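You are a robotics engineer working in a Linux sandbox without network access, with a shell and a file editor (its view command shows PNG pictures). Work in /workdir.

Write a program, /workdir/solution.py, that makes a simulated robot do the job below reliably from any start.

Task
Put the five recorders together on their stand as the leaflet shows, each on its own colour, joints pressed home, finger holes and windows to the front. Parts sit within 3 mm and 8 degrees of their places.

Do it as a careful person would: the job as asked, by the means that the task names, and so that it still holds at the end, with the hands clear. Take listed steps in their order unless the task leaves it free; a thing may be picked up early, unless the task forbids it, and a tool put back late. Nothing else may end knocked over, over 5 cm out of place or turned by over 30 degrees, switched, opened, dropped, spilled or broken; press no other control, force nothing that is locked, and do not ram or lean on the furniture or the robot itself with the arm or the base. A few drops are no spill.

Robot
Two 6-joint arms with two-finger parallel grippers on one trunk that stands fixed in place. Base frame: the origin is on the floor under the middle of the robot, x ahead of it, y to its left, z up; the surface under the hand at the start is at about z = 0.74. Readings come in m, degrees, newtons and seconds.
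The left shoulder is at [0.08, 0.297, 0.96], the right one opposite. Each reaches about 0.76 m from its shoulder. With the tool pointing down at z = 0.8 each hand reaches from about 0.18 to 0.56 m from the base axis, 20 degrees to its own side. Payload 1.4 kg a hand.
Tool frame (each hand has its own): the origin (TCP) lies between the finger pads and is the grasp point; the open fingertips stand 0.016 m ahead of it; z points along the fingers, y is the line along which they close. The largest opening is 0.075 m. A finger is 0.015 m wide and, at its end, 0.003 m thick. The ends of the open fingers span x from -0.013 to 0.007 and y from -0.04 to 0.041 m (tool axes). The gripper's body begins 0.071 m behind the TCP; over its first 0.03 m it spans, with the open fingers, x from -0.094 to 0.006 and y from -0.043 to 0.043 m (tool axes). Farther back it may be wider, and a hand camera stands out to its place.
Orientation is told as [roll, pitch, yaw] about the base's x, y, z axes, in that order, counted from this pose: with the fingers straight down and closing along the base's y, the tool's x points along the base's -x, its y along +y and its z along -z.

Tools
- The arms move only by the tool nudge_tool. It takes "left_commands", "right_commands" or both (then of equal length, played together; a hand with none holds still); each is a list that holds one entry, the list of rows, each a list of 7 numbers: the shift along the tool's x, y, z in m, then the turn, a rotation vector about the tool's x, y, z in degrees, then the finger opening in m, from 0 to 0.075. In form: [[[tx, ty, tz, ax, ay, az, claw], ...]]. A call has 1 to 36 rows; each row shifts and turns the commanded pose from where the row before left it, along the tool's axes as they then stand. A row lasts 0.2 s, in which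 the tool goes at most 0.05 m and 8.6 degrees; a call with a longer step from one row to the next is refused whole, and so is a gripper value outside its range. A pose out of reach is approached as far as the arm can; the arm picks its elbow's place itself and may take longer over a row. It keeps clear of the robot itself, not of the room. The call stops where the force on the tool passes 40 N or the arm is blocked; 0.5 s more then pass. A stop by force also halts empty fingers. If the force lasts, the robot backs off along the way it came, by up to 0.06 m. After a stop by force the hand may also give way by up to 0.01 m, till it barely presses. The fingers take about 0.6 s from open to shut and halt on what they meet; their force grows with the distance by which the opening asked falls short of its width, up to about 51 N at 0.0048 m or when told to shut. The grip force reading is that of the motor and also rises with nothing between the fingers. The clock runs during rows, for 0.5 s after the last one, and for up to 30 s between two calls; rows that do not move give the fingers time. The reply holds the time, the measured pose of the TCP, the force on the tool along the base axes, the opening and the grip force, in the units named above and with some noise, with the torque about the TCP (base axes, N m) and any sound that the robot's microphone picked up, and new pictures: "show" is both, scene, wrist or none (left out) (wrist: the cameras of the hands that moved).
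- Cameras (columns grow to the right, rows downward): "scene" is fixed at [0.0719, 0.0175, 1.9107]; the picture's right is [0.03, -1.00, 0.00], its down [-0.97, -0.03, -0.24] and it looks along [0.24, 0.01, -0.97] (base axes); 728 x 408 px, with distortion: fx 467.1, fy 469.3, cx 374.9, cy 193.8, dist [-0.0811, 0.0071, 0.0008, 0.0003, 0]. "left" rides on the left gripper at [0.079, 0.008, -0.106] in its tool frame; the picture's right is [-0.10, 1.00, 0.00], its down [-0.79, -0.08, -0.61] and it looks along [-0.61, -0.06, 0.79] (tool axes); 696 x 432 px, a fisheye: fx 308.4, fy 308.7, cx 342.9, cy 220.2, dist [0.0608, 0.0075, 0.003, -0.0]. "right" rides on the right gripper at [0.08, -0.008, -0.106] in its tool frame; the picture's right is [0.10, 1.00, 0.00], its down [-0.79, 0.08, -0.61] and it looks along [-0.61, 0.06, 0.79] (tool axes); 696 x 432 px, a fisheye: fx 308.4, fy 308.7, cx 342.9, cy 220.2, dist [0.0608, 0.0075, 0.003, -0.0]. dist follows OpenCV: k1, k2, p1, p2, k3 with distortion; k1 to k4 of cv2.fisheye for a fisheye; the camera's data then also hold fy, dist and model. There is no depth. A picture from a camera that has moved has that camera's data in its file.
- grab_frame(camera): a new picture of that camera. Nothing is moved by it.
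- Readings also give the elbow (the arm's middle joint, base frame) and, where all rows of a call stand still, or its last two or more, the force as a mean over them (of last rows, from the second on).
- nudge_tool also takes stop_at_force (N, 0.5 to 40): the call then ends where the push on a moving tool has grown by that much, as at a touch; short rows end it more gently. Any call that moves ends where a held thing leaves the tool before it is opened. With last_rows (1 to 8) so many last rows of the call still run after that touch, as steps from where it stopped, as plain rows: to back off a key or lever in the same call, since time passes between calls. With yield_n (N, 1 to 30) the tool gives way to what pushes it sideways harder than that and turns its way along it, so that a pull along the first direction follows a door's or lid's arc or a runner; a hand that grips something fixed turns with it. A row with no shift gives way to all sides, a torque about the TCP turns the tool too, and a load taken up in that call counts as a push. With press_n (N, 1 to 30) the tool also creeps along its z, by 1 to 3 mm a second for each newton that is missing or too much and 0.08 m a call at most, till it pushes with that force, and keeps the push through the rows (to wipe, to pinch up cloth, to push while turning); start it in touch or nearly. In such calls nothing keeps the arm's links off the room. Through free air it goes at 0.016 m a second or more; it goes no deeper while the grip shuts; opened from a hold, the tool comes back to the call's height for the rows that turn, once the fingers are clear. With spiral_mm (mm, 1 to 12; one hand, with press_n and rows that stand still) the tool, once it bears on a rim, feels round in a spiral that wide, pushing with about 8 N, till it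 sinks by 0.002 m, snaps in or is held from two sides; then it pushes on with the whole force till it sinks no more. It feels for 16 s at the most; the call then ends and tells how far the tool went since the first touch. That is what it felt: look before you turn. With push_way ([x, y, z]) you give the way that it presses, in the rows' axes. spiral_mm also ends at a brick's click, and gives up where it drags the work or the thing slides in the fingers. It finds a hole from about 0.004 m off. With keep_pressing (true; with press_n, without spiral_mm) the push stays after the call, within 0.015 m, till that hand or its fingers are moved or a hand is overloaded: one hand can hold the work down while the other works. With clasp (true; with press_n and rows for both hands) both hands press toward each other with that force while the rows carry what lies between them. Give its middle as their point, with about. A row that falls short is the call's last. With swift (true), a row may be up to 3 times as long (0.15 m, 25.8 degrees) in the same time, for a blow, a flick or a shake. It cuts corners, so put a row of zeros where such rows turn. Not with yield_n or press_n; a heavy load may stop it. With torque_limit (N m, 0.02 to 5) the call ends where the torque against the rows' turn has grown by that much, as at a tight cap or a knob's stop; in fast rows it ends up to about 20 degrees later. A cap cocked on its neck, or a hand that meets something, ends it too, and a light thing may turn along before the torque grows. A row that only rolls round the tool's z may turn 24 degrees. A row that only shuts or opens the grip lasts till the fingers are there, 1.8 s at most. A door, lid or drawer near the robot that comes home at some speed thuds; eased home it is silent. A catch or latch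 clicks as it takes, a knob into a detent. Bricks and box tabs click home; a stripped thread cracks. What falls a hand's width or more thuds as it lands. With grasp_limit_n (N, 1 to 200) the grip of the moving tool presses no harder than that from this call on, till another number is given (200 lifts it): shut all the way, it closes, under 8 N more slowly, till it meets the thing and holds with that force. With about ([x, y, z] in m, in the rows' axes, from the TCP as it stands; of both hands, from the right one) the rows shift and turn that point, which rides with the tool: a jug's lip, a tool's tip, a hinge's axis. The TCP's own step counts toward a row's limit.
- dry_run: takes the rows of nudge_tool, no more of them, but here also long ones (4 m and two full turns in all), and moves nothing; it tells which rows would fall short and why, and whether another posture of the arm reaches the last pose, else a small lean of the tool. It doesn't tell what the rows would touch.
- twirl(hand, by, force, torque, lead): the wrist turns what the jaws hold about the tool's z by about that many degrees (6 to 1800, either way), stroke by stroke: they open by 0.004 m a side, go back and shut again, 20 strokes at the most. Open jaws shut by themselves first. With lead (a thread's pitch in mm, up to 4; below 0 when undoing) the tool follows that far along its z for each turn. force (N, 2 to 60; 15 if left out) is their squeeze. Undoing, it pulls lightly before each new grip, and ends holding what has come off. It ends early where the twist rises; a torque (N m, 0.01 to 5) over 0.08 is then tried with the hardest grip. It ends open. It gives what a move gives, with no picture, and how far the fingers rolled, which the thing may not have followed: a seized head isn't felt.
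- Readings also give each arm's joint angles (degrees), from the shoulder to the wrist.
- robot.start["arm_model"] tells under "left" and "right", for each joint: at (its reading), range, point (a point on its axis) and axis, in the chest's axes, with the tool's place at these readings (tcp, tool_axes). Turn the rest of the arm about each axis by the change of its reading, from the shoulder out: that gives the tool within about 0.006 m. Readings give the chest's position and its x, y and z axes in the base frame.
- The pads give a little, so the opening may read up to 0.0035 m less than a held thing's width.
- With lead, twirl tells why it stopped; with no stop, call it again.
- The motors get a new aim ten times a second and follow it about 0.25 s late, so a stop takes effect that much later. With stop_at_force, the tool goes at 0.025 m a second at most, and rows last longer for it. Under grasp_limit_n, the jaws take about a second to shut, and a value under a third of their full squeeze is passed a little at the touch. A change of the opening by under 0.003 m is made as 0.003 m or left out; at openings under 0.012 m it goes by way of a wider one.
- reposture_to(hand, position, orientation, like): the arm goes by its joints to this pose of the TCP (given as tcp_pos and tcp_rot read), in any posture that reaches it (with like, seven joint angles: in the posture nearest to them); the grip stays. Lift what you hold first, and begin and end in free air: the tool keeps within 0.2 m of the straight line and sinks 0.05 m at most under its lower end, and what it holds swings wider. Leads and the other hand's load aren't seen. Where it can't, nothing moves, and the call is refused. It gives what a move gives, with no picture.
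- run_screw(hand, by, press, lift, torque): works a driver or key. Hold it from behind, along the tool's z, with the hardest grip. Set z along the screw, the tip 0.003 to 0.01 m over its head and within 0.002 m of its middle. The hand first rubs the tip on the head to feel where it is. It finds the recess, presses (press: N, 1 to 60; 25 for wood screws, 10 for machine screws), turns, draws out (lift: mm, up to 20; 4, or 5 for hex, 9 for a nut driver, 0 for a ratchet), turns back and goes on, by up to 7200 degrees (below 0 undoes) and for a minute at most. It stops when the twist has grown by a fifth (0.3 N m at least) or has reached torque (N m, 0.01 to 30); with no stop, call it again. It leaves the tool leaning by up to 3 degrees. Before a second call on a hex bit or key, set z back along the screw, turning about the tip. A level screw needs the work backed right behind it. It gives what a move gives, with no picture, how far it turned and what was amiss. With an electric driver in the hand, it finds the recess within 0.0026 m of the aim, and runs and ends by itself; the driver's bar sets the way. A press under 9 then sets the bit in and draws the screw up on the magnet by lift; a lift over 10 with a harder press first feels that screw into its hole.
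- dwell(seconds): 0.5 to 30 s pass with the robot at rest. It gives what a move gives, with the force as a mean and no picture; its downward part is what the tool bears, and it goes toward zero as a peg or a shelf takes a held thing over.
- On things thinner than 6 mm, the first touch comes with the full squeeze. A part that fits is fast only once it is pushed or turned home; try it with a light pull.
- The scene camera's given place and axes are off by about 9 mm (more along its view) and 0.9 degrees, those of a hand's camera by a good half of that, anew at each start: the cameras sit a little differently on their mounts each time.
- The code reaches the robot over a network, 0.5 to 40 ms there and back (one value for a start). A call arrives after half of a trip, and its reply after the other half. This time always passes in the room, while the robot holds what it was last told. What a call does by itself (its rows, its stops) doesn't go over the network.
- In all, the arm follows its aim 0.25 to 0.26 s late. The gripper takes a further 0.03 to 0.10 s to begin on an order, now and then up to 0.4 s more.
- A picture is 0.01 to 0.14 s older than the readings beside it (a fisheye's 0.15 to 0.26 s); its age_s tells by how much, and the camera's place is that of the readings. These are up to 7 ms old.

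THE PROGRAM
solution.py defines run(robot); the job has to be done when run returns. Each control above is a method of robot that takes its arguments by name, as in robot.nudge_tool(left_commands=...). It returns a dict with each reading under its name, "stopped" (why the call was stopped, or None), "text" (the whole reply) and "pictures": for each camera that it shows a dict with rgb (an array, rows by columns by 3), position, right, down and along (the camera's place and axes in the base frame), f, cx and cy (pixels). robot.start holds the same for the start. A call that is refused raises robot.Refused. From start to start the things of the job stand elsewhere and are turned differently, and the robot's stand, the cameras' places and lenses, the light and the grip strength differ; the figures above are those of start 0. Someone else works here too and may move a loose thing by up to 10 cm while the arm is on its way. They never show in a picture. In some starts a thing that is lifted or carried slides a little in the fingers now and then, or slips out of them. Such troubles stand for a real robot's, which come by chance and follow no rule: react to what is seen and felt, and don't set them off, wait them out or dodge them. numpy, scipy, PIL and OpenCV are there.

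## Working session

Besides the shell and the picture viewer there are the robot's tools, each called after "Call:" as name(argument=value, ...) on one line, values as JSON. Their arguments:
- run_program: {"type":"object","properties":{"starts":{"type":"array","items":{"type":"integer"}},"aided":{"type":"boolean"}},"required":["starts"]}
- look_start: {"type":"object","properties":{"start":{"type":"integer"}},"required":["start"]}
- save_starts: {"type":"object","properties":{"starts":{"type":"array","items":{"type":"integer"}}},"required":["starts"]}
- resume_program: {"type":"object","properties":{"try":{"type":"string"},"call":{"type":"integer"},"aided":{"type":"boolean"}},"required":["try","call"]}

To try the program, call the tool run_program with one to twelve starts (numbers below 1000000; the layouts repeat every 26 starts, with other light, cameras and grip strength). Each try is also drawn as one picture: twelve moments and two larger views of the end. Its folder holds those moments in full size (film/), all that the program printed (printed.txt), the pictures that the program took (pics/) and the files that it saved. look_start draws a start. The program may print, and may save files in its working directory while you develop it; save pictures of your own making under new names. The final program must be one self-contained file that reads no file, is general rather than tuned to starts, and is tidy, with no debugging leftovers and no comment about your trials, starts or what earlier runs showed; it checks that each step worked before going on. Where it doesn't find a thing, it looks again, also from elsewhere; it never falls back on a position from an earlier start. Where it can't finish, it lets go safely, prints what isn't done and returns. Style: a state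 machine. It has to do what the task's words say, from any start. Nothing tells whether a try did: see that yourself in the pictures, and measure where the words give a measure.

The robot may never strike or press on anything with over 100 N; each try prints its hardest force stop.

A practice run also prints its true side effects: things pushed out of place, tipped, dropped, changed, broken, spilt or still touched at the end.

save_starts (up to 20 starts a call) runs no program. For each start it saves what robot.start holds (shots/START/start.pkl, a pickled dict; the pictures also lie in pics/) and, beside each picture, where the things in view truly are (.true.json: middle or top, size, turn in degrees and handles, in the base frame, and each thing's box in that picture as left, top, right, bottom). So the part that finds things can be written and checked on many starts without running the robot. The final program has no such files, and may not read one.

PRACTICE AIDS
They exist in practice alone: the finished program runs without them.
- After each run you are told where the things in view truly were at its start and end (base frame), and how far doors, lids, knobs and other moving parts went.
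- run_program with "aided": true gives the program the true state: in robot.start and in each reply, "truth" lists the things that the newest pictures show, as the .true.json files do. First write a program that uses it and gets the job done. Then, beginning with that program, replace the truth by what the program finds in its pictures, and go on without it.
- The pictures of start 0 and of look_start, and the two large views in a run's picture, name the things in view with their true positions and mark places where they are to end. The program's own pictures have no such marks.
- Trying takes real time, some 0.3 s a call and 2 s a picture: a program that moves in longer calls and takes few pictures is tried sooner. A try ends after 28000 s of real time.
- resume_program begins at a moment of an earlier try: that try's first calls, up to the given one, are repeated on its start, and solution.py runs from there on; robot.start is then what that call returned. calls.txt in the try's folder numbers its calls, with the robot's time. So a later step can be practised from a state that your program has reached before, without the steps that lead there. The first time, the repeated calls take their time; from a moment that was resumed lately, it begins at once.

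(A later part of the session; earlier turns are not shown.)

View /workdir/dev/a.png

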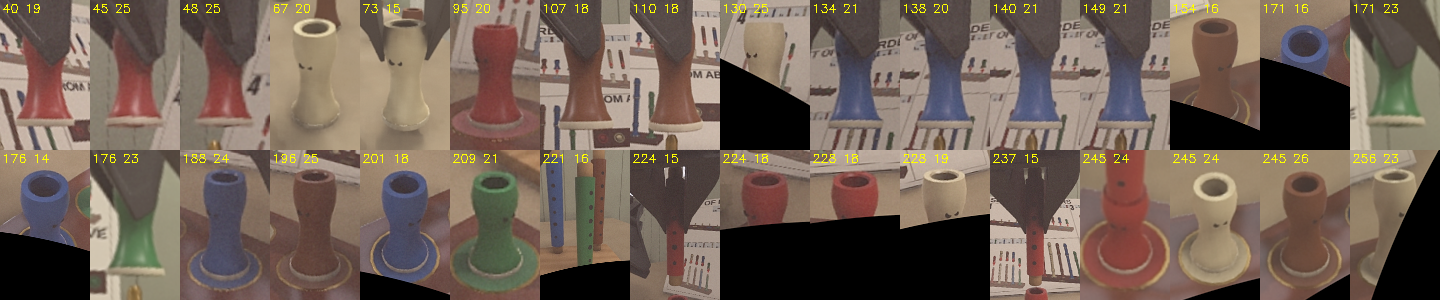

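```bash
cd /workdir && wc -l src/* && cat src/00_head.py src/10_geometry.py src/15_parts.py src/20_arm.py
```

```text
    11 src/00_head.py
   162 src/10_geometry.py
   137 src/15_parts.py
   164 src/20_arm.py
   113 src/25_rig.py
    71 src/30_view.py
   116 src/35_calibration.py
   167 src/40_fitting.py
    81 src/45_search.py
   235 src/50_scene.py
   110 src/55_room.py
   177 src/60_plan.py
    37 src/70_pilot.py
   332 src/80_job.py
  1913 total
"""Puts five recorders together on their stand."""
import itertools
from collections import Counter, defaultdict
from dataclasses import dataclass, replace

import cv2
import numpy as np
from scipy import sparse
from scipy.ndimage import maximum_filter1d, minimum_filter1d
from scipy.sparse.csgraph import connected_components
from scipy.spatial.transform import Rotation


# ------------------------------------------------------------------ geometry

X, Y, Z = np.eye(3)
DEG = np.pi / 180
TABLE = 0.74
DICE = np.random.default_rng(0)


def unit(v):
    return v / (np.linalg.norm(v, axis=-1, keepdims=True) + 1e-12)


def wrap(angle):
    return (angle + np.pi) % (2 * np.pi) - np.pi


def shortfall(value, least, plenty):
    """A cost that grows from 0 at plenty to 1 at the least, and is infinite below that."""
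    return np.where(value >= least, np.minimum((value - plenty) / (plenty - least), 0) ** 2, np.inf)


def turn(axis, angle):
    """Rotation matrices about the x, y or z axis (0, 1, 2)."""
    cos, sin = np.cos(angle), np.sin(angle)
    i, j = (axis + 1) % 3, (axis + 2) % 3
    out = np.zeros(np.shape(angle) + (3, 3))
    out[..., axis, axis] = 1
    out[..., i, i] = out[..., j, j] = cos
    out[..., i, j], out[..., j, i] = -sin, sin
    return out


def frame(position=(0, 0, 0), rotation=np.eye(3)):
    """Poses as 4 x 4 matrices."""
    out = np.zeros(np.broadcast_shapes(np.shape(position)[:-1], np.shape(rotation)[:-2]) + (4, 4))
    out[..., :3, :3], out[..., :3, 3], out[..., 3, 3] = rotation, position, 1
    return out


def twist(six):
    """The pose made of a shift and a rotation vector."""
    six = np.asarray(six, float)
    return frame(six[..., :3], Rotation.from_rotvec(six[..., 3:]).as_matrix())


def untwist(pose):
    return np.concatenate([pose[..., :3, 3], Rotation.from_matrix(pose[..., :3, :3]).as_rotvec()], -1)


def inverse(pose):
    back = np.swapaxes(pose[..., :3, :3], -1, -2)
    return frame(-(back @ pose[..., :3, 3:])[..., 0], back)


def carry(pose, points):
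    """Points given in a pose's axes, told in the axes that the pose is told in."""
    points = np.asarray(points, float)
    if points.ndim == 1:
        return pose[..., :3, :3] @ points + pose[..., :3, 3]
    return points @ np.swapaxes(pose[..., :3, :3], -1, -2) + pose[..., None, :3, 3]


def about(point, angle):
    """The motion that turns about the upright line through a point."""
    return frame(point, turn(2, angle)) @ frame(-point)


def yaw(pose):
    return np.arctan2(pose[1, 0], pose[0, 0])


def distance(a, b):
    """How far one pose is shifted and turned from another."""
    return np.linalg.norm(untwist(inverse(a) @ b).reshape(2, 3), axis=1)


def hand_axes(heading, lean, roll=0.0):
    """Tool axes for fingers that lean from straight down towards a heading."""
    return turn(2, heading) @ turn(1, np.pi - lean) @ turn(2, roll)


class Solid:
    """A box, widened by a radius round its z axis: so also a cylinder."""

    def __init__(self, pose, half, radius=0.0):
        self.pose, self.half, self.radius = pose, np.asarray(half), radius
        self.extent = np.abs(pose[:3, :3]) @ (self.half + [radius, radius, 0])

    def near(self, points, margin):
        (x, y, z), reach = self.pose[:3, 3], self.extent + margin
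        return ((np.abs(points[..., 0] - x) < reach[0]) & (np.abs(points[..., 1] - y) < reach[1])
                & (np.abs(points[..., 2] - z) < reach[2]))

    def distance(self, points):
        x, y, z = np.moveaxis(np.abs((points - self.pose[:3, 3]) @ self.pose[:3, :3]) - self.half, -1, 0)
        flat = np.where((x > 0) & (y > 0), np.hypot(x, y), np.maximum(x, y)) - self.radius
        return np.where((flat > 0) & (z > 0), np.hypot(flat, z), np.maximum(flat, z))


# ---------------------------------------------------------------- kinematics

LINKS = np.array([[0, 0, 0], [0.02, 0, 0], [0, 0, 0.264], [-0.06, 0, 0.245],
                  [0, 0, 0.0737], [0, 0, 0], [0.0439, 0, 0.1665]])
JOINT_AXES = (2, 1, 1, 1, 0, 2)
JOINT_LOW = np.array([-148, -88, 16, -88, -88, -118]) * DEG
JOINT_HIGH = np.array([148, 118, 175, 88, 88, 118]) * DEG
STIFFNESS = np.array([80.0, 80, 80, 10, 10, 10])            # N m / rad


def chain(angles):
    """Joint origins, joint axes and the tool's pose, in the axes of the arm's base."""
    rotation, point = np.eye(3), np.zeros(np.shape(angles)[:-1] + (3,))
    origins, axes = [], []
    for joint, axis in enumerate(JOINT_AXES):
        point = point + rotation @ LINKS[joint]
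        rotation = rotation @ turn(axis, angles[..., joint])
        origins.append(point)
        axes.append(rotation[..., axis])
    return np.stack(origins, -2), np.stack(axes, -2), frame(point + rotation @ LINKS[6], rotation)


def joint_angles(tool):
    """The angles that give a tool pose in the axes of the arm's base; nan where out of reach."""
    wrist = carry(tool, -LINKS[6])
    swing = np.arctan2(wrist[..., 1], wrist[..., 0])
    local = turn(2, -swing) @ tool[..., :3, :3]
    pitch = np.arctan2(local[..., 0, 2], local[..., 2, 2]) % (2 * np.pi)
    out = np.hypot(wrist[..., 0], wrist[..., 1]) - LINKS[1, 0] - LINKS[4, 2] * np.sin(pitch)
    up = wrist[..., 2] - LINKS[4, 2] * np.cos(pitch)
    upper, fore = LINKS[2, 2], np.linalg.norm(LINKS[3])
    with np.errstate(invalid="ignore"):
        bend = np.arccos((out ** 2 + up ** 2 - upper ** 2 - fore ** 2) / (2 * upper * fore))
    shoulder = np.arctan2(out, up) - np.arctan2(fore * np.sin(bend), upper + fore * np.cos(bend))
    elbow = bend + np.arctan2(-LINKS[3, 0], LINKS[3, 2])
    return np.stack([swing, shoulder, elbow, pitch - shoulder - elbow,
                     np.arcsin(np.clip(-local[..., 1, 2], -1, 1)),
                     np.arctan2(local[..., 1, 0], local[..., 1, 1])], -1)


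def joint_margin(angles):
    """How far the nearest joint is from its limit; negative where out of reach."""
    return np.nan_to_num(np.minimum(angles - JOINT_LOW, JOINT_HIGH - angles), nan=-1.0).min(-1)


def outreach(angles):
    """How far the wrist is ahead of the first joint's axis."""
    return (chain(angles)[0][..., 4, :] * turn(2, angles[..., 0])[..., 0]).sum(-1)


def weight_torque(angles):
    """The torque of the arm's own weight about each joint."""
    origins, axes, tool = chain(angles)
    at, ahead = np.moveaxis(origins, -2, 0), tool[..., :3, 2]
    masses = [(1.47, (at[1] + at[2]) / 2), (0.98, (at[2] + at[3]) / 2), (0.47, 0.3 * at[3] + 0.7 * at[4]),
              (0.40, at[4] + 0.02 * ahead), (0.70, at[4] + 0.075 * ahead)]
    torque = np.zeros(np.shape(angles))
    for link, (mass, middle) in enumerate(masses, 2):
        moment = np.cross(middle[..., None, :] - origins, -9.81 * mass * Z)
        torque[..., :link] += (moment * axes).sum(-1)[..., :link]
    return torque


# --------------------------------------------------------------------- parts

COLOURS = ("red", "cream", "brown", "blue", "green")
KINDS = ("seat", "foot", "body", "head")
SMALL = ("red", "green")
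SMALL_SCALE = (0.766, 0.875)                                      # in length and in girth
OWN, IVORY, WOOD, DARK = range(4)

# Height and radius in mm, and the paint of the stretch that follows.
PROFILES = {
    "seat": [(0, 24.2, OWN), (0, 3.8, WOOD), (40.5, 3.8, WOOD), (42.3, 3.2, WOOD), (43, 1, WOOD)],
    "foot": [(0, 6, OWN), (0, 15.9, IVORY), (3.5, 15.8, OWN), (10, 13.2, OWN), (20, 10.6, OWN), (30, 9.7, OWN),
             (35, 9.8, OWN), (42, 11, OWN), (50, 12.8, OWN), (56, 13.25, OWN), (62, 12.55, OWN), (66, 11.8, OWN),
             (66, 7.7, DARK)],
    "body": [(0, 5, WOOD), (0, 7.5, WOOD), (13.5, 7.5, OWN), (13.5, 9.7, OWN), (141.5, 11.5, OWN),
             (141.5, 8.75, WOOD), (159, 8.75, WOOD), (159, 6, DARK)],
    "head": [(0, 9, OWN), (0, 13.8, OWN), (5.3, 15.4, IVORY), (11.2, 15.4, OWN), (26, 12.1, OWN), (81, 12.7, OWN),
             (86, 15.3, IVORY), (89.8, 15.3, OWN), (98, 14.2, OWN), (105, 13.3, OWN), (112, 12, OWN),
             (122, 9.5, OWN), (122, 6, DARK)]}
BEAK = [(90, -16), (98, -14.2), (105, -6.5), (112, 0.3), (122, 4.5)]      # height, and where the cut-away back lies

# Holes and windows: height in mm, angle from the front in degrees, half height and half width in mm.
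MARKS = {
    "seat": [],
    "foot": [(45.3, -15, 1.5, 1.5), (45.3, 15, 1.5, 1.5)],
    "body": [(28.4, 0, 2, 2), (48.2, 0, 2.8, 2.8), (66.3, 0, 2.1, 2.1), (85.3, 0, 2.6, 2.6), (103.3, 0, 2.6, 2.6),
             (121.5, 0, 2.3, 2.3), (130, 180, 2.3, 2.3)],
    "head": [(76.7, 0, 2, 4.2)]}
NESTS = {"seat": 0, "foot": 52.5, "body": 141.5, "head": 0}       # height at which the next part's lower end sits
AROUND = np.arange(48) * np.pi / 24


class Shape:
    """A turned shape: the origin is at its lower end, z points up it and x to its front."""

    def __init__(self, kind, small):
        long, wide = np.multiply(SMALL_SCALE if small else (1, 1), 0.001)
        self.heights, self.radii, paints = np.transpose(PROFILES[kind]) * [[long], [wide], [1]]
        if kind == "seat":
            self.radii *= 0.001 / wide
        self.length, self.radius, self.nest = self.heights[-1], self.radii[1:].max(), NESTS[kind] * long
        self.marks = np.reshape(MARKS[kind], (-1, 4)) * [long, DEG, wide, wide]
        self.beak = np.transpose(BEAK if kind == "head" else [(0, -99)]) * [[long], [wide]]
        self.paints = np.r_[DARK, paints[:-1], DARK].astype(int)
        x = np.maximum(np.outer(self.radii, np.cos(AROUND)), np.interp(self.heights, *self.beak)[:, None])
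        half = np.sqrt(np.abs(self.radii[:, None] ** 2 - x ** 2))
        self.rings = np.stack([x, np.clip(np.outer(self.radii, np.sin(AROUND)), -half, half),
                               self.heights[:, None] + 0 * x], -1)
        self.rounds = np.roll(self.rings, -1, 1) - np.roll(self.rings, 1, 1)
        self.slopes = np.diff(self.rings, axis=0)
        self.normals = unit(np.cross(self.rounds[1:] + self.rounds[:-1], self.slopes))
        bends = np.cross(unit(self.slopes[1:, 0]), unit(self.slopes[:-1, 0]))[:, 1]
        self.corners = np.r_[1, bends, 1] > 0.6

    def radius_at(self, height):
        return np.interp(height, self.heights[1:-1], self.radii[1:-1], left=0, right=0)

    def holds(self, points):
        x, y, z = np.moveaxis(points, -1, 0)
        return (np.hypot(x, y) < self.radius_at(z) - 0.0002) & (x > np.interp(z, *self.beak) + 0.0002)

    def outline(self, eye):
        """Points on the edges that an eye sees, their outward normals, and the paint just inside each."""
        facing = (self.normals * (eye - self.rings[:-1])).sum(-1)
        shown = facing > 0
        band, spoke = np.nonzero((shown != np.roll(shown, -1, 1)) & (self.slopes[..., 2] > 0))
        counts = np.ceil(self.slopes[band, 0, 2] / 0.004).astype(int)
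        share = np.concatenate([(np.arange(n) + 0.5) / n for n in counts] + [[]])[:, None]
        band, spoke = np.repeat(band, counts), np.repeat(spoke, counts)
        beside = (spoke + 1) % len(AROUND)
        mix = (facing[band, spoke] / (facing[band, spoke] - facing[band, beside]))[:, None]
        slope = self.slopes[band, spoke] * (1 - mix) + self.slopes[band, beside] * mix
        flanks = self.rings[band, spoke] * (1 - mix) + self.rings[band, beside] * mix + share * slope
        slope = np.where(shown[band, spoke, None], slope, -slope)

        shown = np.vstack([shown[:1], shown, shown[-1:]])
        below, above = self.paints[:-1, None], self.paints[1:, None]
        edge = np.where(self.corners[:, None], shown[:-1] | shown[1:], shown[:-1] & shown[1:] & (below != above))
        ring, spoke = np.nonzero(edge & (np.arange(len(AROUND)) % 2 == 0) & (np.abs(self.rounds).sum(-1) > 0.001))
        lower = (shown[:-1] & (~shown[1:] | (below <= above)))[ring, spoke]
        rounds = np.where(lower[:, None], -1, 1) * self.rounds[ring, spoke]

        points, along = np.vstack([flanks, self.rings[ring, spoke]]), np.vstack([slope, rounds])
        paints = self.paints[np.r_[band + 1, ring + 1 - lower]]
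        sight = unit(eye - points)
        normals = np.cross(unit(along), sight)
        hidden = self.holds(points + np.geomspace(0.002, 0.06, 9)[:, None, None] * sight).any(0)
        keep = ~hidden & (np.linalg.norm(normals, axis=1) > 0.35)
        return points[keep], unit(normals[keep]), paints[keep]


@dataclass(eq=False)
class Part:
    """A piece of a recorder, or its seat on the stand."""
    colour: str
    kind: str
    shape: Shape
    place: np.ndarray = None          # its pose; while it is held, in the tool's axes
    holder: "Arm" = None
    faced: bool = False               # whether it is known where its holes or window are
    joined: bool = False              # whether it has been pressed home on the part below
    doubt: np.ndarray = 0.0           # till it is faced: what has spoken against each side being its front

    def __str__(self):
        return f"{self.colour} {self.kind}"

    @property
    def pose(self):
        return self.holder.tool @ self.place if self.holder else self.place

    def pose_in(self, view):
        return view.tools[self.holder] @ self.place if self.holder else self.place

    def point(self, share):
        """The point of its axis at this share of its length."""
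        return carry(self.pose, share * self.shape.length * Z)

    @property
    def upright(self):
        return self.pose[2, 2] > 0.9

    @property
    def solid(self):
        radius = self.shape.radius_at(0.01) if self.kind == "seat" else self.shape.radius
        return Solid(self.pose @ frame(self.shape.length / 2 * Z), self.shape.length / 2 * Z, radius)

    @property
    def bottom(self):
        return carry(self.pose, self.shape.rings)[..., 2].min()


STAND_SIZE = np.array([0.09, 0.38, 0.0243])
BOARD_SIZE = np.array([0.184, 0.124, 0.016])
BOARD_PEG = 0.028
SEATS = np.outer(np.arange(-2, 3), 0.074 * Y)                     # in the stand's axes


# ---------------------------------------------------------------------- arms

FLEX = np.array([0.04, 0.053, 0.038, 0.21, 0.3, 0.25]) * DEG      # per N m, between motor and link
BACKLASH = np.array([0.17, 0.08, 0.05, 0.06, 0.11, 0.06]) * DEG
FRICTION = np.array([0.45, 0.65, 1.05, 1.05, 0.9, 0.9]) * DEG     # lead at which a joint slides
FRICTION_BY_LOAD = np.array([0, 0.1, 0, 0.2, 0, 0]) * DEG         # per N m
ROW_SHIFT, ROW_TURN, ROWS = 0.045, 8 * DEG, 36
HOVER = 0.007                                                     # height from which a part is lined up
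AJAR = 0.014                                                      # opening that hides least from the camera


def hand_model():
    """The hand as groups of balls (x, y, z, radius), with the side to which each group opens."""
    ribs = [(0.0135, -0.005, 0.0015, 2), (0.006, -0.012, 0.003, 2), (-0.003, -0.020, 0.004, 3),
            (-0.013, -0.029, 0.0055, 4), (-0.025, -0.040, 0.007, 4), (-0.040, -0.058, 0.0095, 5),
            (-0.061, -0.092, 0.013, 6)]
    finger = np.array([(x, radius, z, radius) for z, back, radius, count in ribs
                       for x in np.linspace(back + 0.8 * radius, 0.0065 - 0.6 * radius, count)])
    rails = [(x, y, -0.089, 0.021) for x in (-0.079, -0.044, -0.009) for y in (-0.033, -0.011, 0.011, 0.033)]
    motor = [(-0.044, 0, z, 0.036) for z in (-0.125, -0.15, -0.175, -0.195)]
    camera = [(x, 0, -0.118, 0.011) for x in (0, 0.02, 0.04, 0.06)] + [(0.083, 0, -0.115, 0.025)]
    return [(finger, 1), (finger * [1, -1, 1, 1], -1), (np.array(rails), 0), (np.array(motor), 0),
            (np.array(camera), 0)]


HAND = np.vstack([balls for balls, _ in hand_model()])
HAND_SIDE = np.concatenate([[side] * len(balls) for balls, side in hand_model()])
LIMB_STEPS = np.linspace(0, 1, 6)[:, None]
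ARM_RADII = np.concatenate([HAND[:, 3], [0.042] * 2, [0.052] * 6, [0.045] * 6])
ARM_GROUPS = np.repeat(np.arange(8), [len(balls) for balls, _ in hand_model()] + [2, 6, 6])


class Arm:
    """One arm: where it truly is, as far as calibration tells, and what it was last told."""

    def __init__(self, side, start):
        self.side, self.sign = side, 1 if side == "left" else -1
        self.shoulder = np.array([0.06, 0.3 * self.sign, 0.96])
        self.base = frame(self.shoulder)
        self.offset, self.flex, self.backlash = np.zeros(6), FLEX, BACKLASH
        self.aim = self.plain_angles(start["arm_model"][side]["at"])
        self.opening = start[side + "_grip_width"]
        self.extra_lead = np.zeros((2, 6))                        # learnt, for falling and rising angles
        picture = start["pictures"][side]
        axes = Rotation.from_matrix(np.column_stack([picture[k] for k in ("right", "down", "along")]))
        self.mount = inverse(self.pose(self.aim)) @ frame(picture["position"], axes.as_matrix())
        self.lens = np.array([picture["f"], picture["fy"], picture["cx"], picture["cy"], *picture["dist"][:3]])
        self.gains = np.ones(3, np.float32)
        self.read(start)

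    def plain_angles(self, degrees):
        angles = np.array(degrees)[[0, 1, 3, 4, 5, 6]] * DEG - [0, 0, 0, 0, np.pi / 2, 0]
        return angles * [-self.sign, 1, 1, 1, -self.sign, -self.sign]

    def read(self, reply):
        """Takes in a reply; the tool's and the elbow's places sharpen the rounded joint readings."""
        rough = self.plain_angles(reply[self.side + "_joint angles"])
        origins, axes, tool = chain(rough)
        rates = np.vstack([np.cross(axes, tool[:3, 3] - origins).T,
                           np.cross(axes, origins[2] - origins).T * [1, 1, 0, 0, 0, 0], 0.2 * np.eye(6)])
        gaps = np.r_[reply[self.side + "_tcp_pos"] - self.shoulder - tool[:3, 3],
                     reply[self.side + "_elbow"] - self.shoulder - origins[2], np.zeros(6)]
        self.reading = rough + np.linalg.lstsq(rates, gaps, rcond=None)[0]
        self.width = reply[self.side + "_grip_width"]

    @property
    def torque(self):
        return STIFFNESS * (self.aim - self.reading) - weight_torque(self.reading)

    def link_shift(self, torque):
        """How far the links stand from what the motors read."""
        return self.offset - self.flex * torque - self.backlash * np.tanh(torque / 0.1)

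    @property
    def angles(self):
        return self.reading + self.link_shift(self.torque)

    @property
    def tool(self):
        return self.pose(self.angles)

    def pose(self, angles):
        return self.base @ chain(angles)[2]

    def solve(self, tool):
        return joint_angles(inverse(self.base) @ tool)

    def posture(self, x, y, z, heading, lean, roll):
        """The angles for a pose told for the left arm, in m and degrees; mirrored for the right one."""
        return self.solve(frame((x, y * self.sign, z), hand_axes(*DEG * np.array([heading * self.sign, lean, roll * self.sign]))))

    def strain(self, angles):
        """A cost for postures near a joint's limit or a dead point; infinite for those that won't do."""
        return (shortfall(joint_margin(angles - self.offset), 4 * DEG, 20 * DEG) + shortfall(outreach(angles), 0.06, 0.15)
                + shortfall(angles[..., 2] - max(self.offset[2], 0), 22 * DEG, 60 * DEG))

    def rates(self, angles, point):
        """How fast a point that rides with the tool moves with each joint (3 x 6)."""
        origins, axes, _ = chain(angles)
        return np.swapaxes(np.cross(axes @ self.base[:3, :3].T, point[..., None, :] - carry(self.base, origins)), -1, -2)

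    def landing(self, tip, height):
        """Where a point of the tool comes to a height if only the shoulder turns, and how each joint shifts that."""
        point = carry(self.tool, tip)
        rates = self.rates(self.angles, point)
        way = rates[:, 1] / rates[2, 1]
        return point + way * (height - point[2]), rates - np.outer(way, rates[2])

    def levelled(self, angles, tip, height):
        """These angles, with the shoulder turned so that a point of the tool is at a height."""
        point = carry(self.pose(angles), tip)
        return angles + np.eye(6)[1] * (height - point[2]) / self.rates(angles, point)[2, 1]

    def balls(self, angles, opening):
        """Middles of the balls that enclose hand and arm."""
        origins, _, tool = chain(angles)
        at = np.moveaxis(origins[..., None, :], -3, 0)
        hand = carry(tool, HAND[:, :3] + np.outer(HAND_SIDE, Y) * opening / 2)
        limbs = [at[3], (at[3] + at[4]) / 2, at[2] + (at[3] - at[2]) * LIMB_STEPS * 0.85,
                 at[1] + (at[2] - at[1]) * LIMB_STEPS]
        return carry(self.base, np.concatenate([hand] + limbs, -2))

    def lead(self, angles, way):
        """How far the aim must run ahead for each joint to slide (way = 1 or -1) or to rest (between)."""
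        friction = FRICTION + FRICTION_BY_LOAD * np.abs(weight_torque(angles))
        return self.extra_lead.mean(0) + way * (friction + np.diff(self.extra_lead, axis=0)[0] / 2)

    def aim_at(self, angles, lead):
        return angles - self.link_shift(STIFFNESS * lead - weight_torque(angles)) + lead

    def aims_along(self, path):
        """Aims that draw the joints along a path in spite of their friction."""
        at, aims = self.angles, []
        middle = self.lead(at, 0)
        way = np.clip((self.aim - self.reading - middle) / (self.lead(at, 1) - middle), -0.7, 0.7)
        for angles in path:
            moves = np.abs(angles - at) > 0.06 * DEG
            way, at = np.where(moves, np.sign(angles - at), way), np.where(moves, angles, at)
            aims.append(self.aim_at(at, self.lead(at, way)))
        return aims

    def aim_to_push(self, angles, force):
        """The aim at which the tool stays where it is and exerts a force."""
        torque = force @ self.rates(angles, self.pose(angles)[..., :3, 3])
        return self.aim_at(angles, self.lead(angles, 0) + torque / STIFFNESS)

    def learn_lead(self, last_stretch):
        """Learns from the lead that is left after a free move."""
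        way = np.sign(last_stretch)
        surprise = np.clip(self.aim - self.reading - self.lead(self.angles, way), -0.6 * DEG, 0.6 * DEG)
        self.extra_lead[(way > 0) * 1, np.arange(6)] += 0.25 * surprise * (np.abs(last_stretch) > 2 * DEG)

    def rows(self, aims):
        """Rows for nudge_tool that lead the command through these aims, and the aim after each row."""
        stations = [self.aim]
        for aim in aims:
            step = untwist(inverse(chain(stations[-1])[2]) @ chain(aim)[2])
            count = int(max(np.linalg.norm(step[:3]) / ROW_SHIFT, np.linalg.norm(step[3:]) / ROW_TURN)) + 1
            stations += list(np.linspace(stations[-1], aim, count + 1)[1:])
        tools = chain(np.array(stations))[2]
        steps = untwist(inverse(tools[:-1]) @ tools[1:]) / [1, 1, 1, DEG, DEG, DEG]
        return [step + [float(self.opening)] for step in steps.tolist()], stations[1:]
```

```bash
cd /workdir && cat src/25_rig.py src/30_view.py src/35_calibration.py
```

```text
class Hitch(Exception):
    """A step did not go as planned."""


class Rig:
    """Both arms and the link to the robot."""

    def __init__(self, robot):
        self.robot = robot
        self.arms = [Arm("left", robot.start), Arm("right", robot.start)]
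        self.heard = ""

    def other(self, arm):
        return self.arms[arm is self.arms[0]]

    def drive(self, aims, show="none"):
        """Plays a list of aims for each arm given, together; returns the last reply."""
        plans = {arm: arm.rows(way) for arm, way in aims.items()}
        length = max(len(rows) for rows, _ in plans.values())
        for rows, stations in plans.values():
            stations += stations[-1:] * (length - len(rows))
            rows += [[0.0] * 6 + rows[-1][6:]] * (length - len(rows))
        for first in range(0, length, ROWS):
            commands = {arm.side + "_commands": [rows[first:first + ROWS]] for arm, (rows, _) in plans.items()}
            reply = self.robot.nudge_tool(**commands, show=show if first + ROWS >= length else "none")
            for arm, (_, stations) in plans.items():
                arm.aim = stations[first:first + ROWS][-1]
            self.read(reply)
            fault = reply["stopped"] or next((k for k in reply if "out of reach" in k or "would meet" in k), None)
            if fault:
                for arm in plans:
                    self.anchor(arm)
                raise Hitch(fault)
        return reply

    def read(self, reply):
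        self.heard += str(reply.get("heard", ""))
        for arm in self.arms:
            arm.read(reply)

    def anchor(self, arm):
        """Sets the command to a known pose, after the robot has changed it by itself."""
        arm.aim = np.clip(arm.reading, JOINT_LOW + DEG, JOINT_HIGH - DEG)
        tool = chain(arm.aim)[2]
        angles = Rotation.from_matrix(tool[:3, :3] @ hand_axes(0.0, 0.0).T).as_euler("xyz", degrees=True)
        try:
            self.read(self.robot.reposture_to(hand=arm.side, position=(arm.shoulder + tool[:3, 3]).tolist(),
                                              orientation=angles.tolist()))
        except self.robot.Refused:
            arm.aim = arm.reading

    def glide(self, routes):
        """Moves arms through free air by way of the given joint angles, easing in and out."""
        aims, last_stretch = {}, {}
        for arm, route in routes.items():
            corners = np.array([arm.angles, *route])
            fine = np.vstack([np.linspace(a, b, 20) for a, b in zip(corners, corners[1:])])
            tools = arm.pose(fine)
            steps = np.linalg.norm(untwist(inverse(tools[:-1]) @ tools[1:]).reshape(-1, 2, 3), axis=2)
            clock = np.r_[0, np.cumsum((steps / [ROW_SHIFT, ROW_TURN]).max(1) + 1e-9)]
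            count = int(clock[-1] * 1.05) + 3
            pace = np.minimum(np.minimum(np.arange(1, count + 1), np.arange(count, 0, -1)), 3)
            ticks = np.cumsum(pace) / pace.sum() * clock[-1]
            path = list(np.column_stack([np.interp(ticks, clock, joint) for joint in fine.T]))
            aims[arm], last_stretch[arm] = arm.aims_along(path + path[-1:] * 2), corners[-1] - corners[-2]
        self.drive(aims)
        for arm in routes:
            arm.learn_lead(last_stretch[arm])

    def slide(self, arm, tool, pace=0.012):
        """Moves the tool in a straight line, by so much a row."""
        step = untwist(inverse(arm.tool) @ tool)
        count = int(max(np.linalg.norm(step[:3]) / pace, np.linalg.norm(step[3:]) / (4 * DEG))) + 1
        self.follow(arm, arm.solve(arm.tool @ twist(np.outer(np.arange(1, count + 1) / count, step))))

    def follow(self, arm, path):
        """Moves through joint angles, one set a row, and lets the arm settle."""
        if joint_margin(path - arm.offset).min() < 1.5 * DEG:
            raise Hitch("out of reach")
        self.drive({arm: arm.aims_along([*path, path[-1], path[-1]])})

    def trim(self, arm, tip, goal):
        """Steers with the wrist till the shoulder alone would bring a point of the tool down on a goal."""
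        urge = np.zeros(6)
        for _ in range(8):
            before, (spot, rates) = arm.angles, arm.landing(tip, goal[2])
            if np.linalg.norm(goal - spot) < 0.0005:
                return
            wanted = before.copy()
            wanted[3:5] += np.clip(np.linalg.solve(rates[:2, 3:5], (goal - spot)[:2]), -3 * DEG, 3 * DEG)
            if not 0.003 < carry(arm.pose(wanted), tip)[2] - goal[2] < 0.012:
                wanted = arm.levelled(wanted, tip, goal[2] + HOVER)
            self.follow(arm, [wanted + urge])
            stuck = np.abs(arm.angles - before) < np.abs(wanted - before) / 2
            urge = np.where(stuck, urge + np.sign(wanted - before) * 0.12 * DEG, 0)

    def push(self, arm, tool, force, rows=3):
        """Builds up or eases a force with the tool at a pose."""
        aim = arm.aim_to_push(arm.solve(tool), force)
        if joint_margin(aim) < 0:
            raise Hitch("can't push from here")
        self.drive({arm: [*np.linspace(arm.aim, aim, rows + 1)[1:], aim]})

    def jaws(self, arm, opening):
        arm.opening = opening
        self.drive({arm: [arm.aim] * 2})

    def look(self, *arms):
        """A view from the camera of each of these arms."""
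        pictures = self.drive({arm: [arm.aim] for arm in arms}, show="wrist")["pictures"]
        return [View(pictures[arm.side]["rgb"], arm, self.arms) for arm in arms]


# --------------------------------------------------------------------- views

def fisheye(points, lens):
    """Pixels of points given in the camera's axes."""
    off = np.hypot(points[..., 0], points[..., 1]) + 1e-12
    angle = np.arctan2(off, points[..., 2])
    square = angle * angle
    scale = angle * (1 + square * (lens[..., 4] + square * (lens[..., 5] + square * lens[..., 6]))) / off
    return points[..., :2] * scale[..., None] * lens[..., :2] + lens[..., 2:4]


def sight_lines(pixels, lens):
    flat = (pixels - lens[..., 2:4]) / lens[..., :2]
    angle = bent = np.linalg.norm(flat, axis=-1)
    for _ in range(10):
        angle = bent / (1 + angle ** 2 * (lens[..., 4] + angle ** 2 * (lens[..., 5] + angle ** 2 * lens[..., 6])))
    return np.concatenate([unit(flat) * np.sin(angle)[..., None], np.cos(angle)[..., None]], -1)


def sample(image, pixels):
    """An image's values between its pixels."""
    flat = pixels.astype(np.float32).reshape(-1, 2)
    padded = np.vstack([flat, np.zeros((1024 - len(flat) % 1024, 2), np.float32)]).reshape(-1, 1024, 2)
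    values = cv2.remap(image, padded, None, cv2.INTER_LINEAR, borderMode=cv2.BORDER_REPLICATE)
    return values.reshape((-1,) + image.shape[2:])[:len(flat)].reshape(pixels.shape[:-1] + image.shape[2:])


class View:
    """A hand camera's picture, with where the camera was and what the robot itself hid from it."""

    def __init__(self, rgb, arm, arms):
        self.rgb, self.arm = rgb, arm
        self.black = np.percentile(cv2.blur(rgb, (5, 5))[::4, ::4], 3, axis=(0, 1))
        self.states = {each: (each.reading, each.torque, each.width) for each in arms}
        self.place()

    def place(self, pose=None):
        angles = {arm: reading + arm.link_shift(torque) for arm, (reading, torque, _) in self.states.items()}
        self.tools = {arm: arm.pose(angles[arm]) for arm in angles}
        self.pose = self.tools[self.arm] @ self.arm.mount if pose is None else pose
        self.eye, self.lens = self.pose[:3, 3], self.arm.lens
        self.free = np.zeros(self.rgb.shape[:2], np.float32)      # how far each pixel sees past the robot
        cv2.circle(self.free, self.lens[2:4].astype(int).tolist(), int(1.1 * self.lens[0]), 9.0, -1)
        rim = turn(2, np.arange(8) * np.pi / 4)[..., 0]
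        covers = []
        for arm, (_, _, width) in self.states.items():
            middles = carry(inverse(self.pose), arm.balls(angles[arm], width))
            across = unit(np.cross(middles, X))
            edges = middles[:, None] + (ARM_RADII + 0.0015)[:, None, None] * (
                rim[:, :1] * across[:, None] + rim[:, 1:2] * np.cross(unit(middles), across)[:, None])
            ahead = (unit(middles)[:, 2] > 0.1) & ((ARM_GROUPS < 4) | (arm is not self.arm))
            for group in np.unique(ARM_GROUPS[ahead]):
                own = ahead & (ARM_GROUPS == group)
                hull = cv2.convexHull(fisheye(edges[own], self.lens).round().astype(np.int32).reshape(-1, 2))
                covers.append((np.linalg.norm(middles[own], axis=1).min() - 0.01, hull))
        for depth, hull in sorted(covers, key=lambda cover: -cover[0]):
            cv2.fillConvexPoly(self.free, hull, float(depth))
        self.free[:3] = self.free[-3:] = self.free[:, :3] = self.free[:, -3:] = 0

    def pixels(self, points):
        return fisheye((points - self.eye) @ self.pose[:3, :3], self.lens)

    def sees(self, points, pixels=None):
        pixels = self.pixels(points) if pixels is None else pixels
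        return sample(self.free, pixels.round()) > np.linalg.norm(points - self.eye, axis=-1)

    def colours(self, pixels):
        """Colours at these pixels, without the camera's cast."""
        return sample(self.rgb, pixels) * self.arm.gains


# --------------------------------------------------------------- calibration

def match_features(views):
    """Spots seen in three views or more, as arrays of view number, spot number and pixel."""
    sift = cv2.SIFT_create(1200, contrastThreshold=0.012)
    pixels, looks = [], []
    for view in views:
        grey = cv2.cvtColor(view.rgb, cv2.COLOR_RGB2GRAY)
        mask = cv2.erode((view.free > 5).astype(np.uint8), np.ones((15, 15)))
        spots, look = sift.detectAndCompute(grey, mask)
        look = look if spots else np.zeros((0, 128))
        pixels.append(np.reshape([spot.pt for spot in spots], (-1, 2)) - 0.25)
        looks.append(np.sqrt(look / look.sum(1, keepdims=True)))
    first = np.cumsum([0] + [len(each) for each in pixels])
    apart = np.array([[np.linalg.norm(a.eye - b.eye) + 0.25 * np.linalg.norm(a.pose[:3, 2] - b.pose[:3, 2])
                       for b in views] for a in views])
    links = [np.zeros((0, 2), int)]
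    for i, j in sorted({(min(i, j), max(i, j)) for i, row in enumerate(apart) for j in np.argsort(row)[1:13]}):
        if min(len(looks[i]), len(looks[j])) < 20:
            continue
        unlike = 1 - looks[i] @ looks[j].T
        best, two = unlike.argmin(1), np.partition(unlike, 1, axis=1)
        here = np.flatnonzero((two[:, 0] < 0.55 * two[:, 1]) & (unlike.argmin(0)[best] == np.arange(len(best))))
        if len(here) < 18:
            continue
        a, b = sight_lines(pixels[i][here], views[i].lens), sight_lines(pixels[j][best[here]], views[j].lens)
        agree = cv2.findEssentialMat(a[:, :2] / a[:, 2:], b[:, :2] / b[:, 2:], np.eye(3), cv2.RANSAC, 0.999, 0.004)[1]
        if agree is not None and agree.sum() >= 16:
            links.append(np.column_stack([first[i] + here, first[j] + best[here]])[agree.ravel() > 0])
    links = np.vstack(links)
    graph = sparse.coo_matrix((np.ones(len(links)), links.T), shape=(first[-1], first[-1]))
    spot = connected_components(graph, directed=False)[1]
    seen_in = np.repeat(np.arange(len(views)), np.diff(first))
    counts = sparse.coo_matrix((np.ones(len(spot)), (spot, seen_in))).toarray()
    keep = ((counts.sum(1) >= 3) & (counts.max(1) == 1))[spot]
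    return seen_in[keep], np.unique(spot[keep], return_inverse=True)[1], np.vstack(pixels)[keep]


def blocks(values, columns, count):
    """A sparse matrix with one block in each row of blocks."""
    return sparse.bsr_matrix((values, columns, np.arange(len(columns) + 1)),
                             shape=(values.shape[1] * len(columns), values.shape[2] * count)).tocsr()


def sums(values, index):
    out = np.zeros((index.max() + 1,) + values.shape[1:])
    np.add.at(out, index, values)
    return out


def bundle_adjust(cameras, spread, seen_in, spot, pixels):
    """The values, of zero mean and a known spread, for which cameras(values) best explain the matched spots."""
    values = np.zeros(len(spread))
    poses, lenses = cameras(values)
    lines = (poses[seen_in, :3, :3] @ sight_lines(pixels, lenses[seen_in])[..., None])
    across = 1.001 * np.eye(3) - lines * lines.transpose(0, 2, 1)
    points = np.linalg.solve(sums(across, spot), sums(across @ (poses[seen_in, :3, 3:] + 0.7 * lines), spot))[..., 0]
    for step in range(22):
        poses, lenses = cameras(values)
        if step % 4 == 0:
            moved = [cameras(values + nudge) for nudge in 1e-6 * np.eye(len(values))]
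            by_value = np.array([np.hstack([untwist(inverse(poses) @ pose), lens - lenses]).ravel()
                                 for pose, lens in moved]).T / 1e-6
        back, lens = inverse(poses)[seen_in], lenses[seen_in]
        local = (back[:, :3, :3] @ points[spot, :, None])[..., 0] + back[:, :3, 3]
        shown = fisheye(local, lens)
        miss = np.linalg.norm(shown - pixels, axis=1)
        weight = 2.5 / np.hypot(1, miss / max(0.6, 30 * 0.6 ** step))[:, None, None]
        by_local = weight * np.stack([fisheye(local + n, lens) - shown for n in 1e-6 * np.eye(3)], -1) / 1e-6
        by_lens = weight * np.stack([fisheye(local, lens + n) - shown for n in np.eye(7)], -1)
        by_point = by_local @ back[:, :3, :3]
        by_camera = blocks(np.concatenate([-by_local, np.cross(by_local, local[:, None]), by_lens], 2),
                           seen_in, len(poses))
        away = points - poses[:, :3, 3].mean(0)
        away /= (away ** 2).sum(1, keepdims=True)
        damping = 1e-6 * np.eye(3) + max(0.003, 30 * 0.4 ** step) * away[:, :, None] * away[:, None]
        slack = blocks(np.linalg.inv(sums(by_point.transpose(0, 2, 1) @ by_point, spot) + damping),
                       np.arange(len(points)), len(points))
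        by_point, gaps = blocks(by_point, spot, len(points)), ((shown - pixels) * weight[:, 0]).ravel()
        tie, pull = by_camera.T @ by_point, by_point.T @ gaps
        normal = by_value.T @ (by_camera.T @ by_camera - tie @ slack @ tie.T).toarray() @ by_value
        change = -np.linalg.solve(normal + np.diag(spread ** -2.0),
                                  by_value.T @ (by_camera.T @ gaps - tie @ (slack @ pull)) + values / spread ** 2)
        points = points - (slack @ (pull + tie.T @ (by_value @ change))).reshape(-1, 3)
        values = values + change
    return values, points[sums(miss, spot) < 0.8 * np.bincount(spot)], np.median(miss)


def calibrate(arms, views):
    """Finds how arms and cameras truly stand from what they saw; returns points in the room."""
    side = np.array([arms.index(view.arm) for view in views])
    readings, torques = (np.array([view.states[view.arm][k] for view in views]) for k in (0, 1))
    given = [(arm.base, arm.offset, arm.mount, arm.flex, arm.backlash, arm.lens) for arm in arms]
    arm_spread = np.r_[[0.004] * 3, [0.01] * 3, [0.04] * 6, [0.006] * 3, [0.01] * 3, 0.3 * FLEX, 0.4 * BACKLASH,
                       [4.0] * 4, 0.01, 0.002, 0.001]

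    def cameras(values):
        poses, slips = np.zeros((len(views), 4, 4)), values[2 * len(arm_spread):].reshape(-1, 6)
        for k, (arm, (base, offset, mount, flex, backlash, lens)) in enumerate(zip(arms, given)):
            own = np.split(values[k * len(arm_spread):][:len(arm_spread)], [6, 12, 18, 24, 30])
            arm.base, arm.offset, arm.mount = base @ twist(own[0]), offset + own[1], mount @ twist(own[2])
            arm.flex, arm.backlash, arm.lens = flex + own[3], backlash + own[4], lens + own[5]
            poses[side == k] = arm.pose((readings + arm.link_shift(torques) + slips)[side == k]) @ arm.mount
        return poses, np.array([arm.lens for arm in arms])[side]

    matches = match_features(views)
    if len(matches[0]) < 300:
        raise Hitch("the pictures have too little in common")
    values, points, miss = bundle_adjust(cameras, np.r_[arm_spread, arm_spread, [0.05 * DEG] * readings.size], *matches)
    for view, pose in zip(views, cameras(values)[0]):
        view.place(pose)
    if miss > 1.0:
        raise Hitch("the pictures don't agree")
    return points
```

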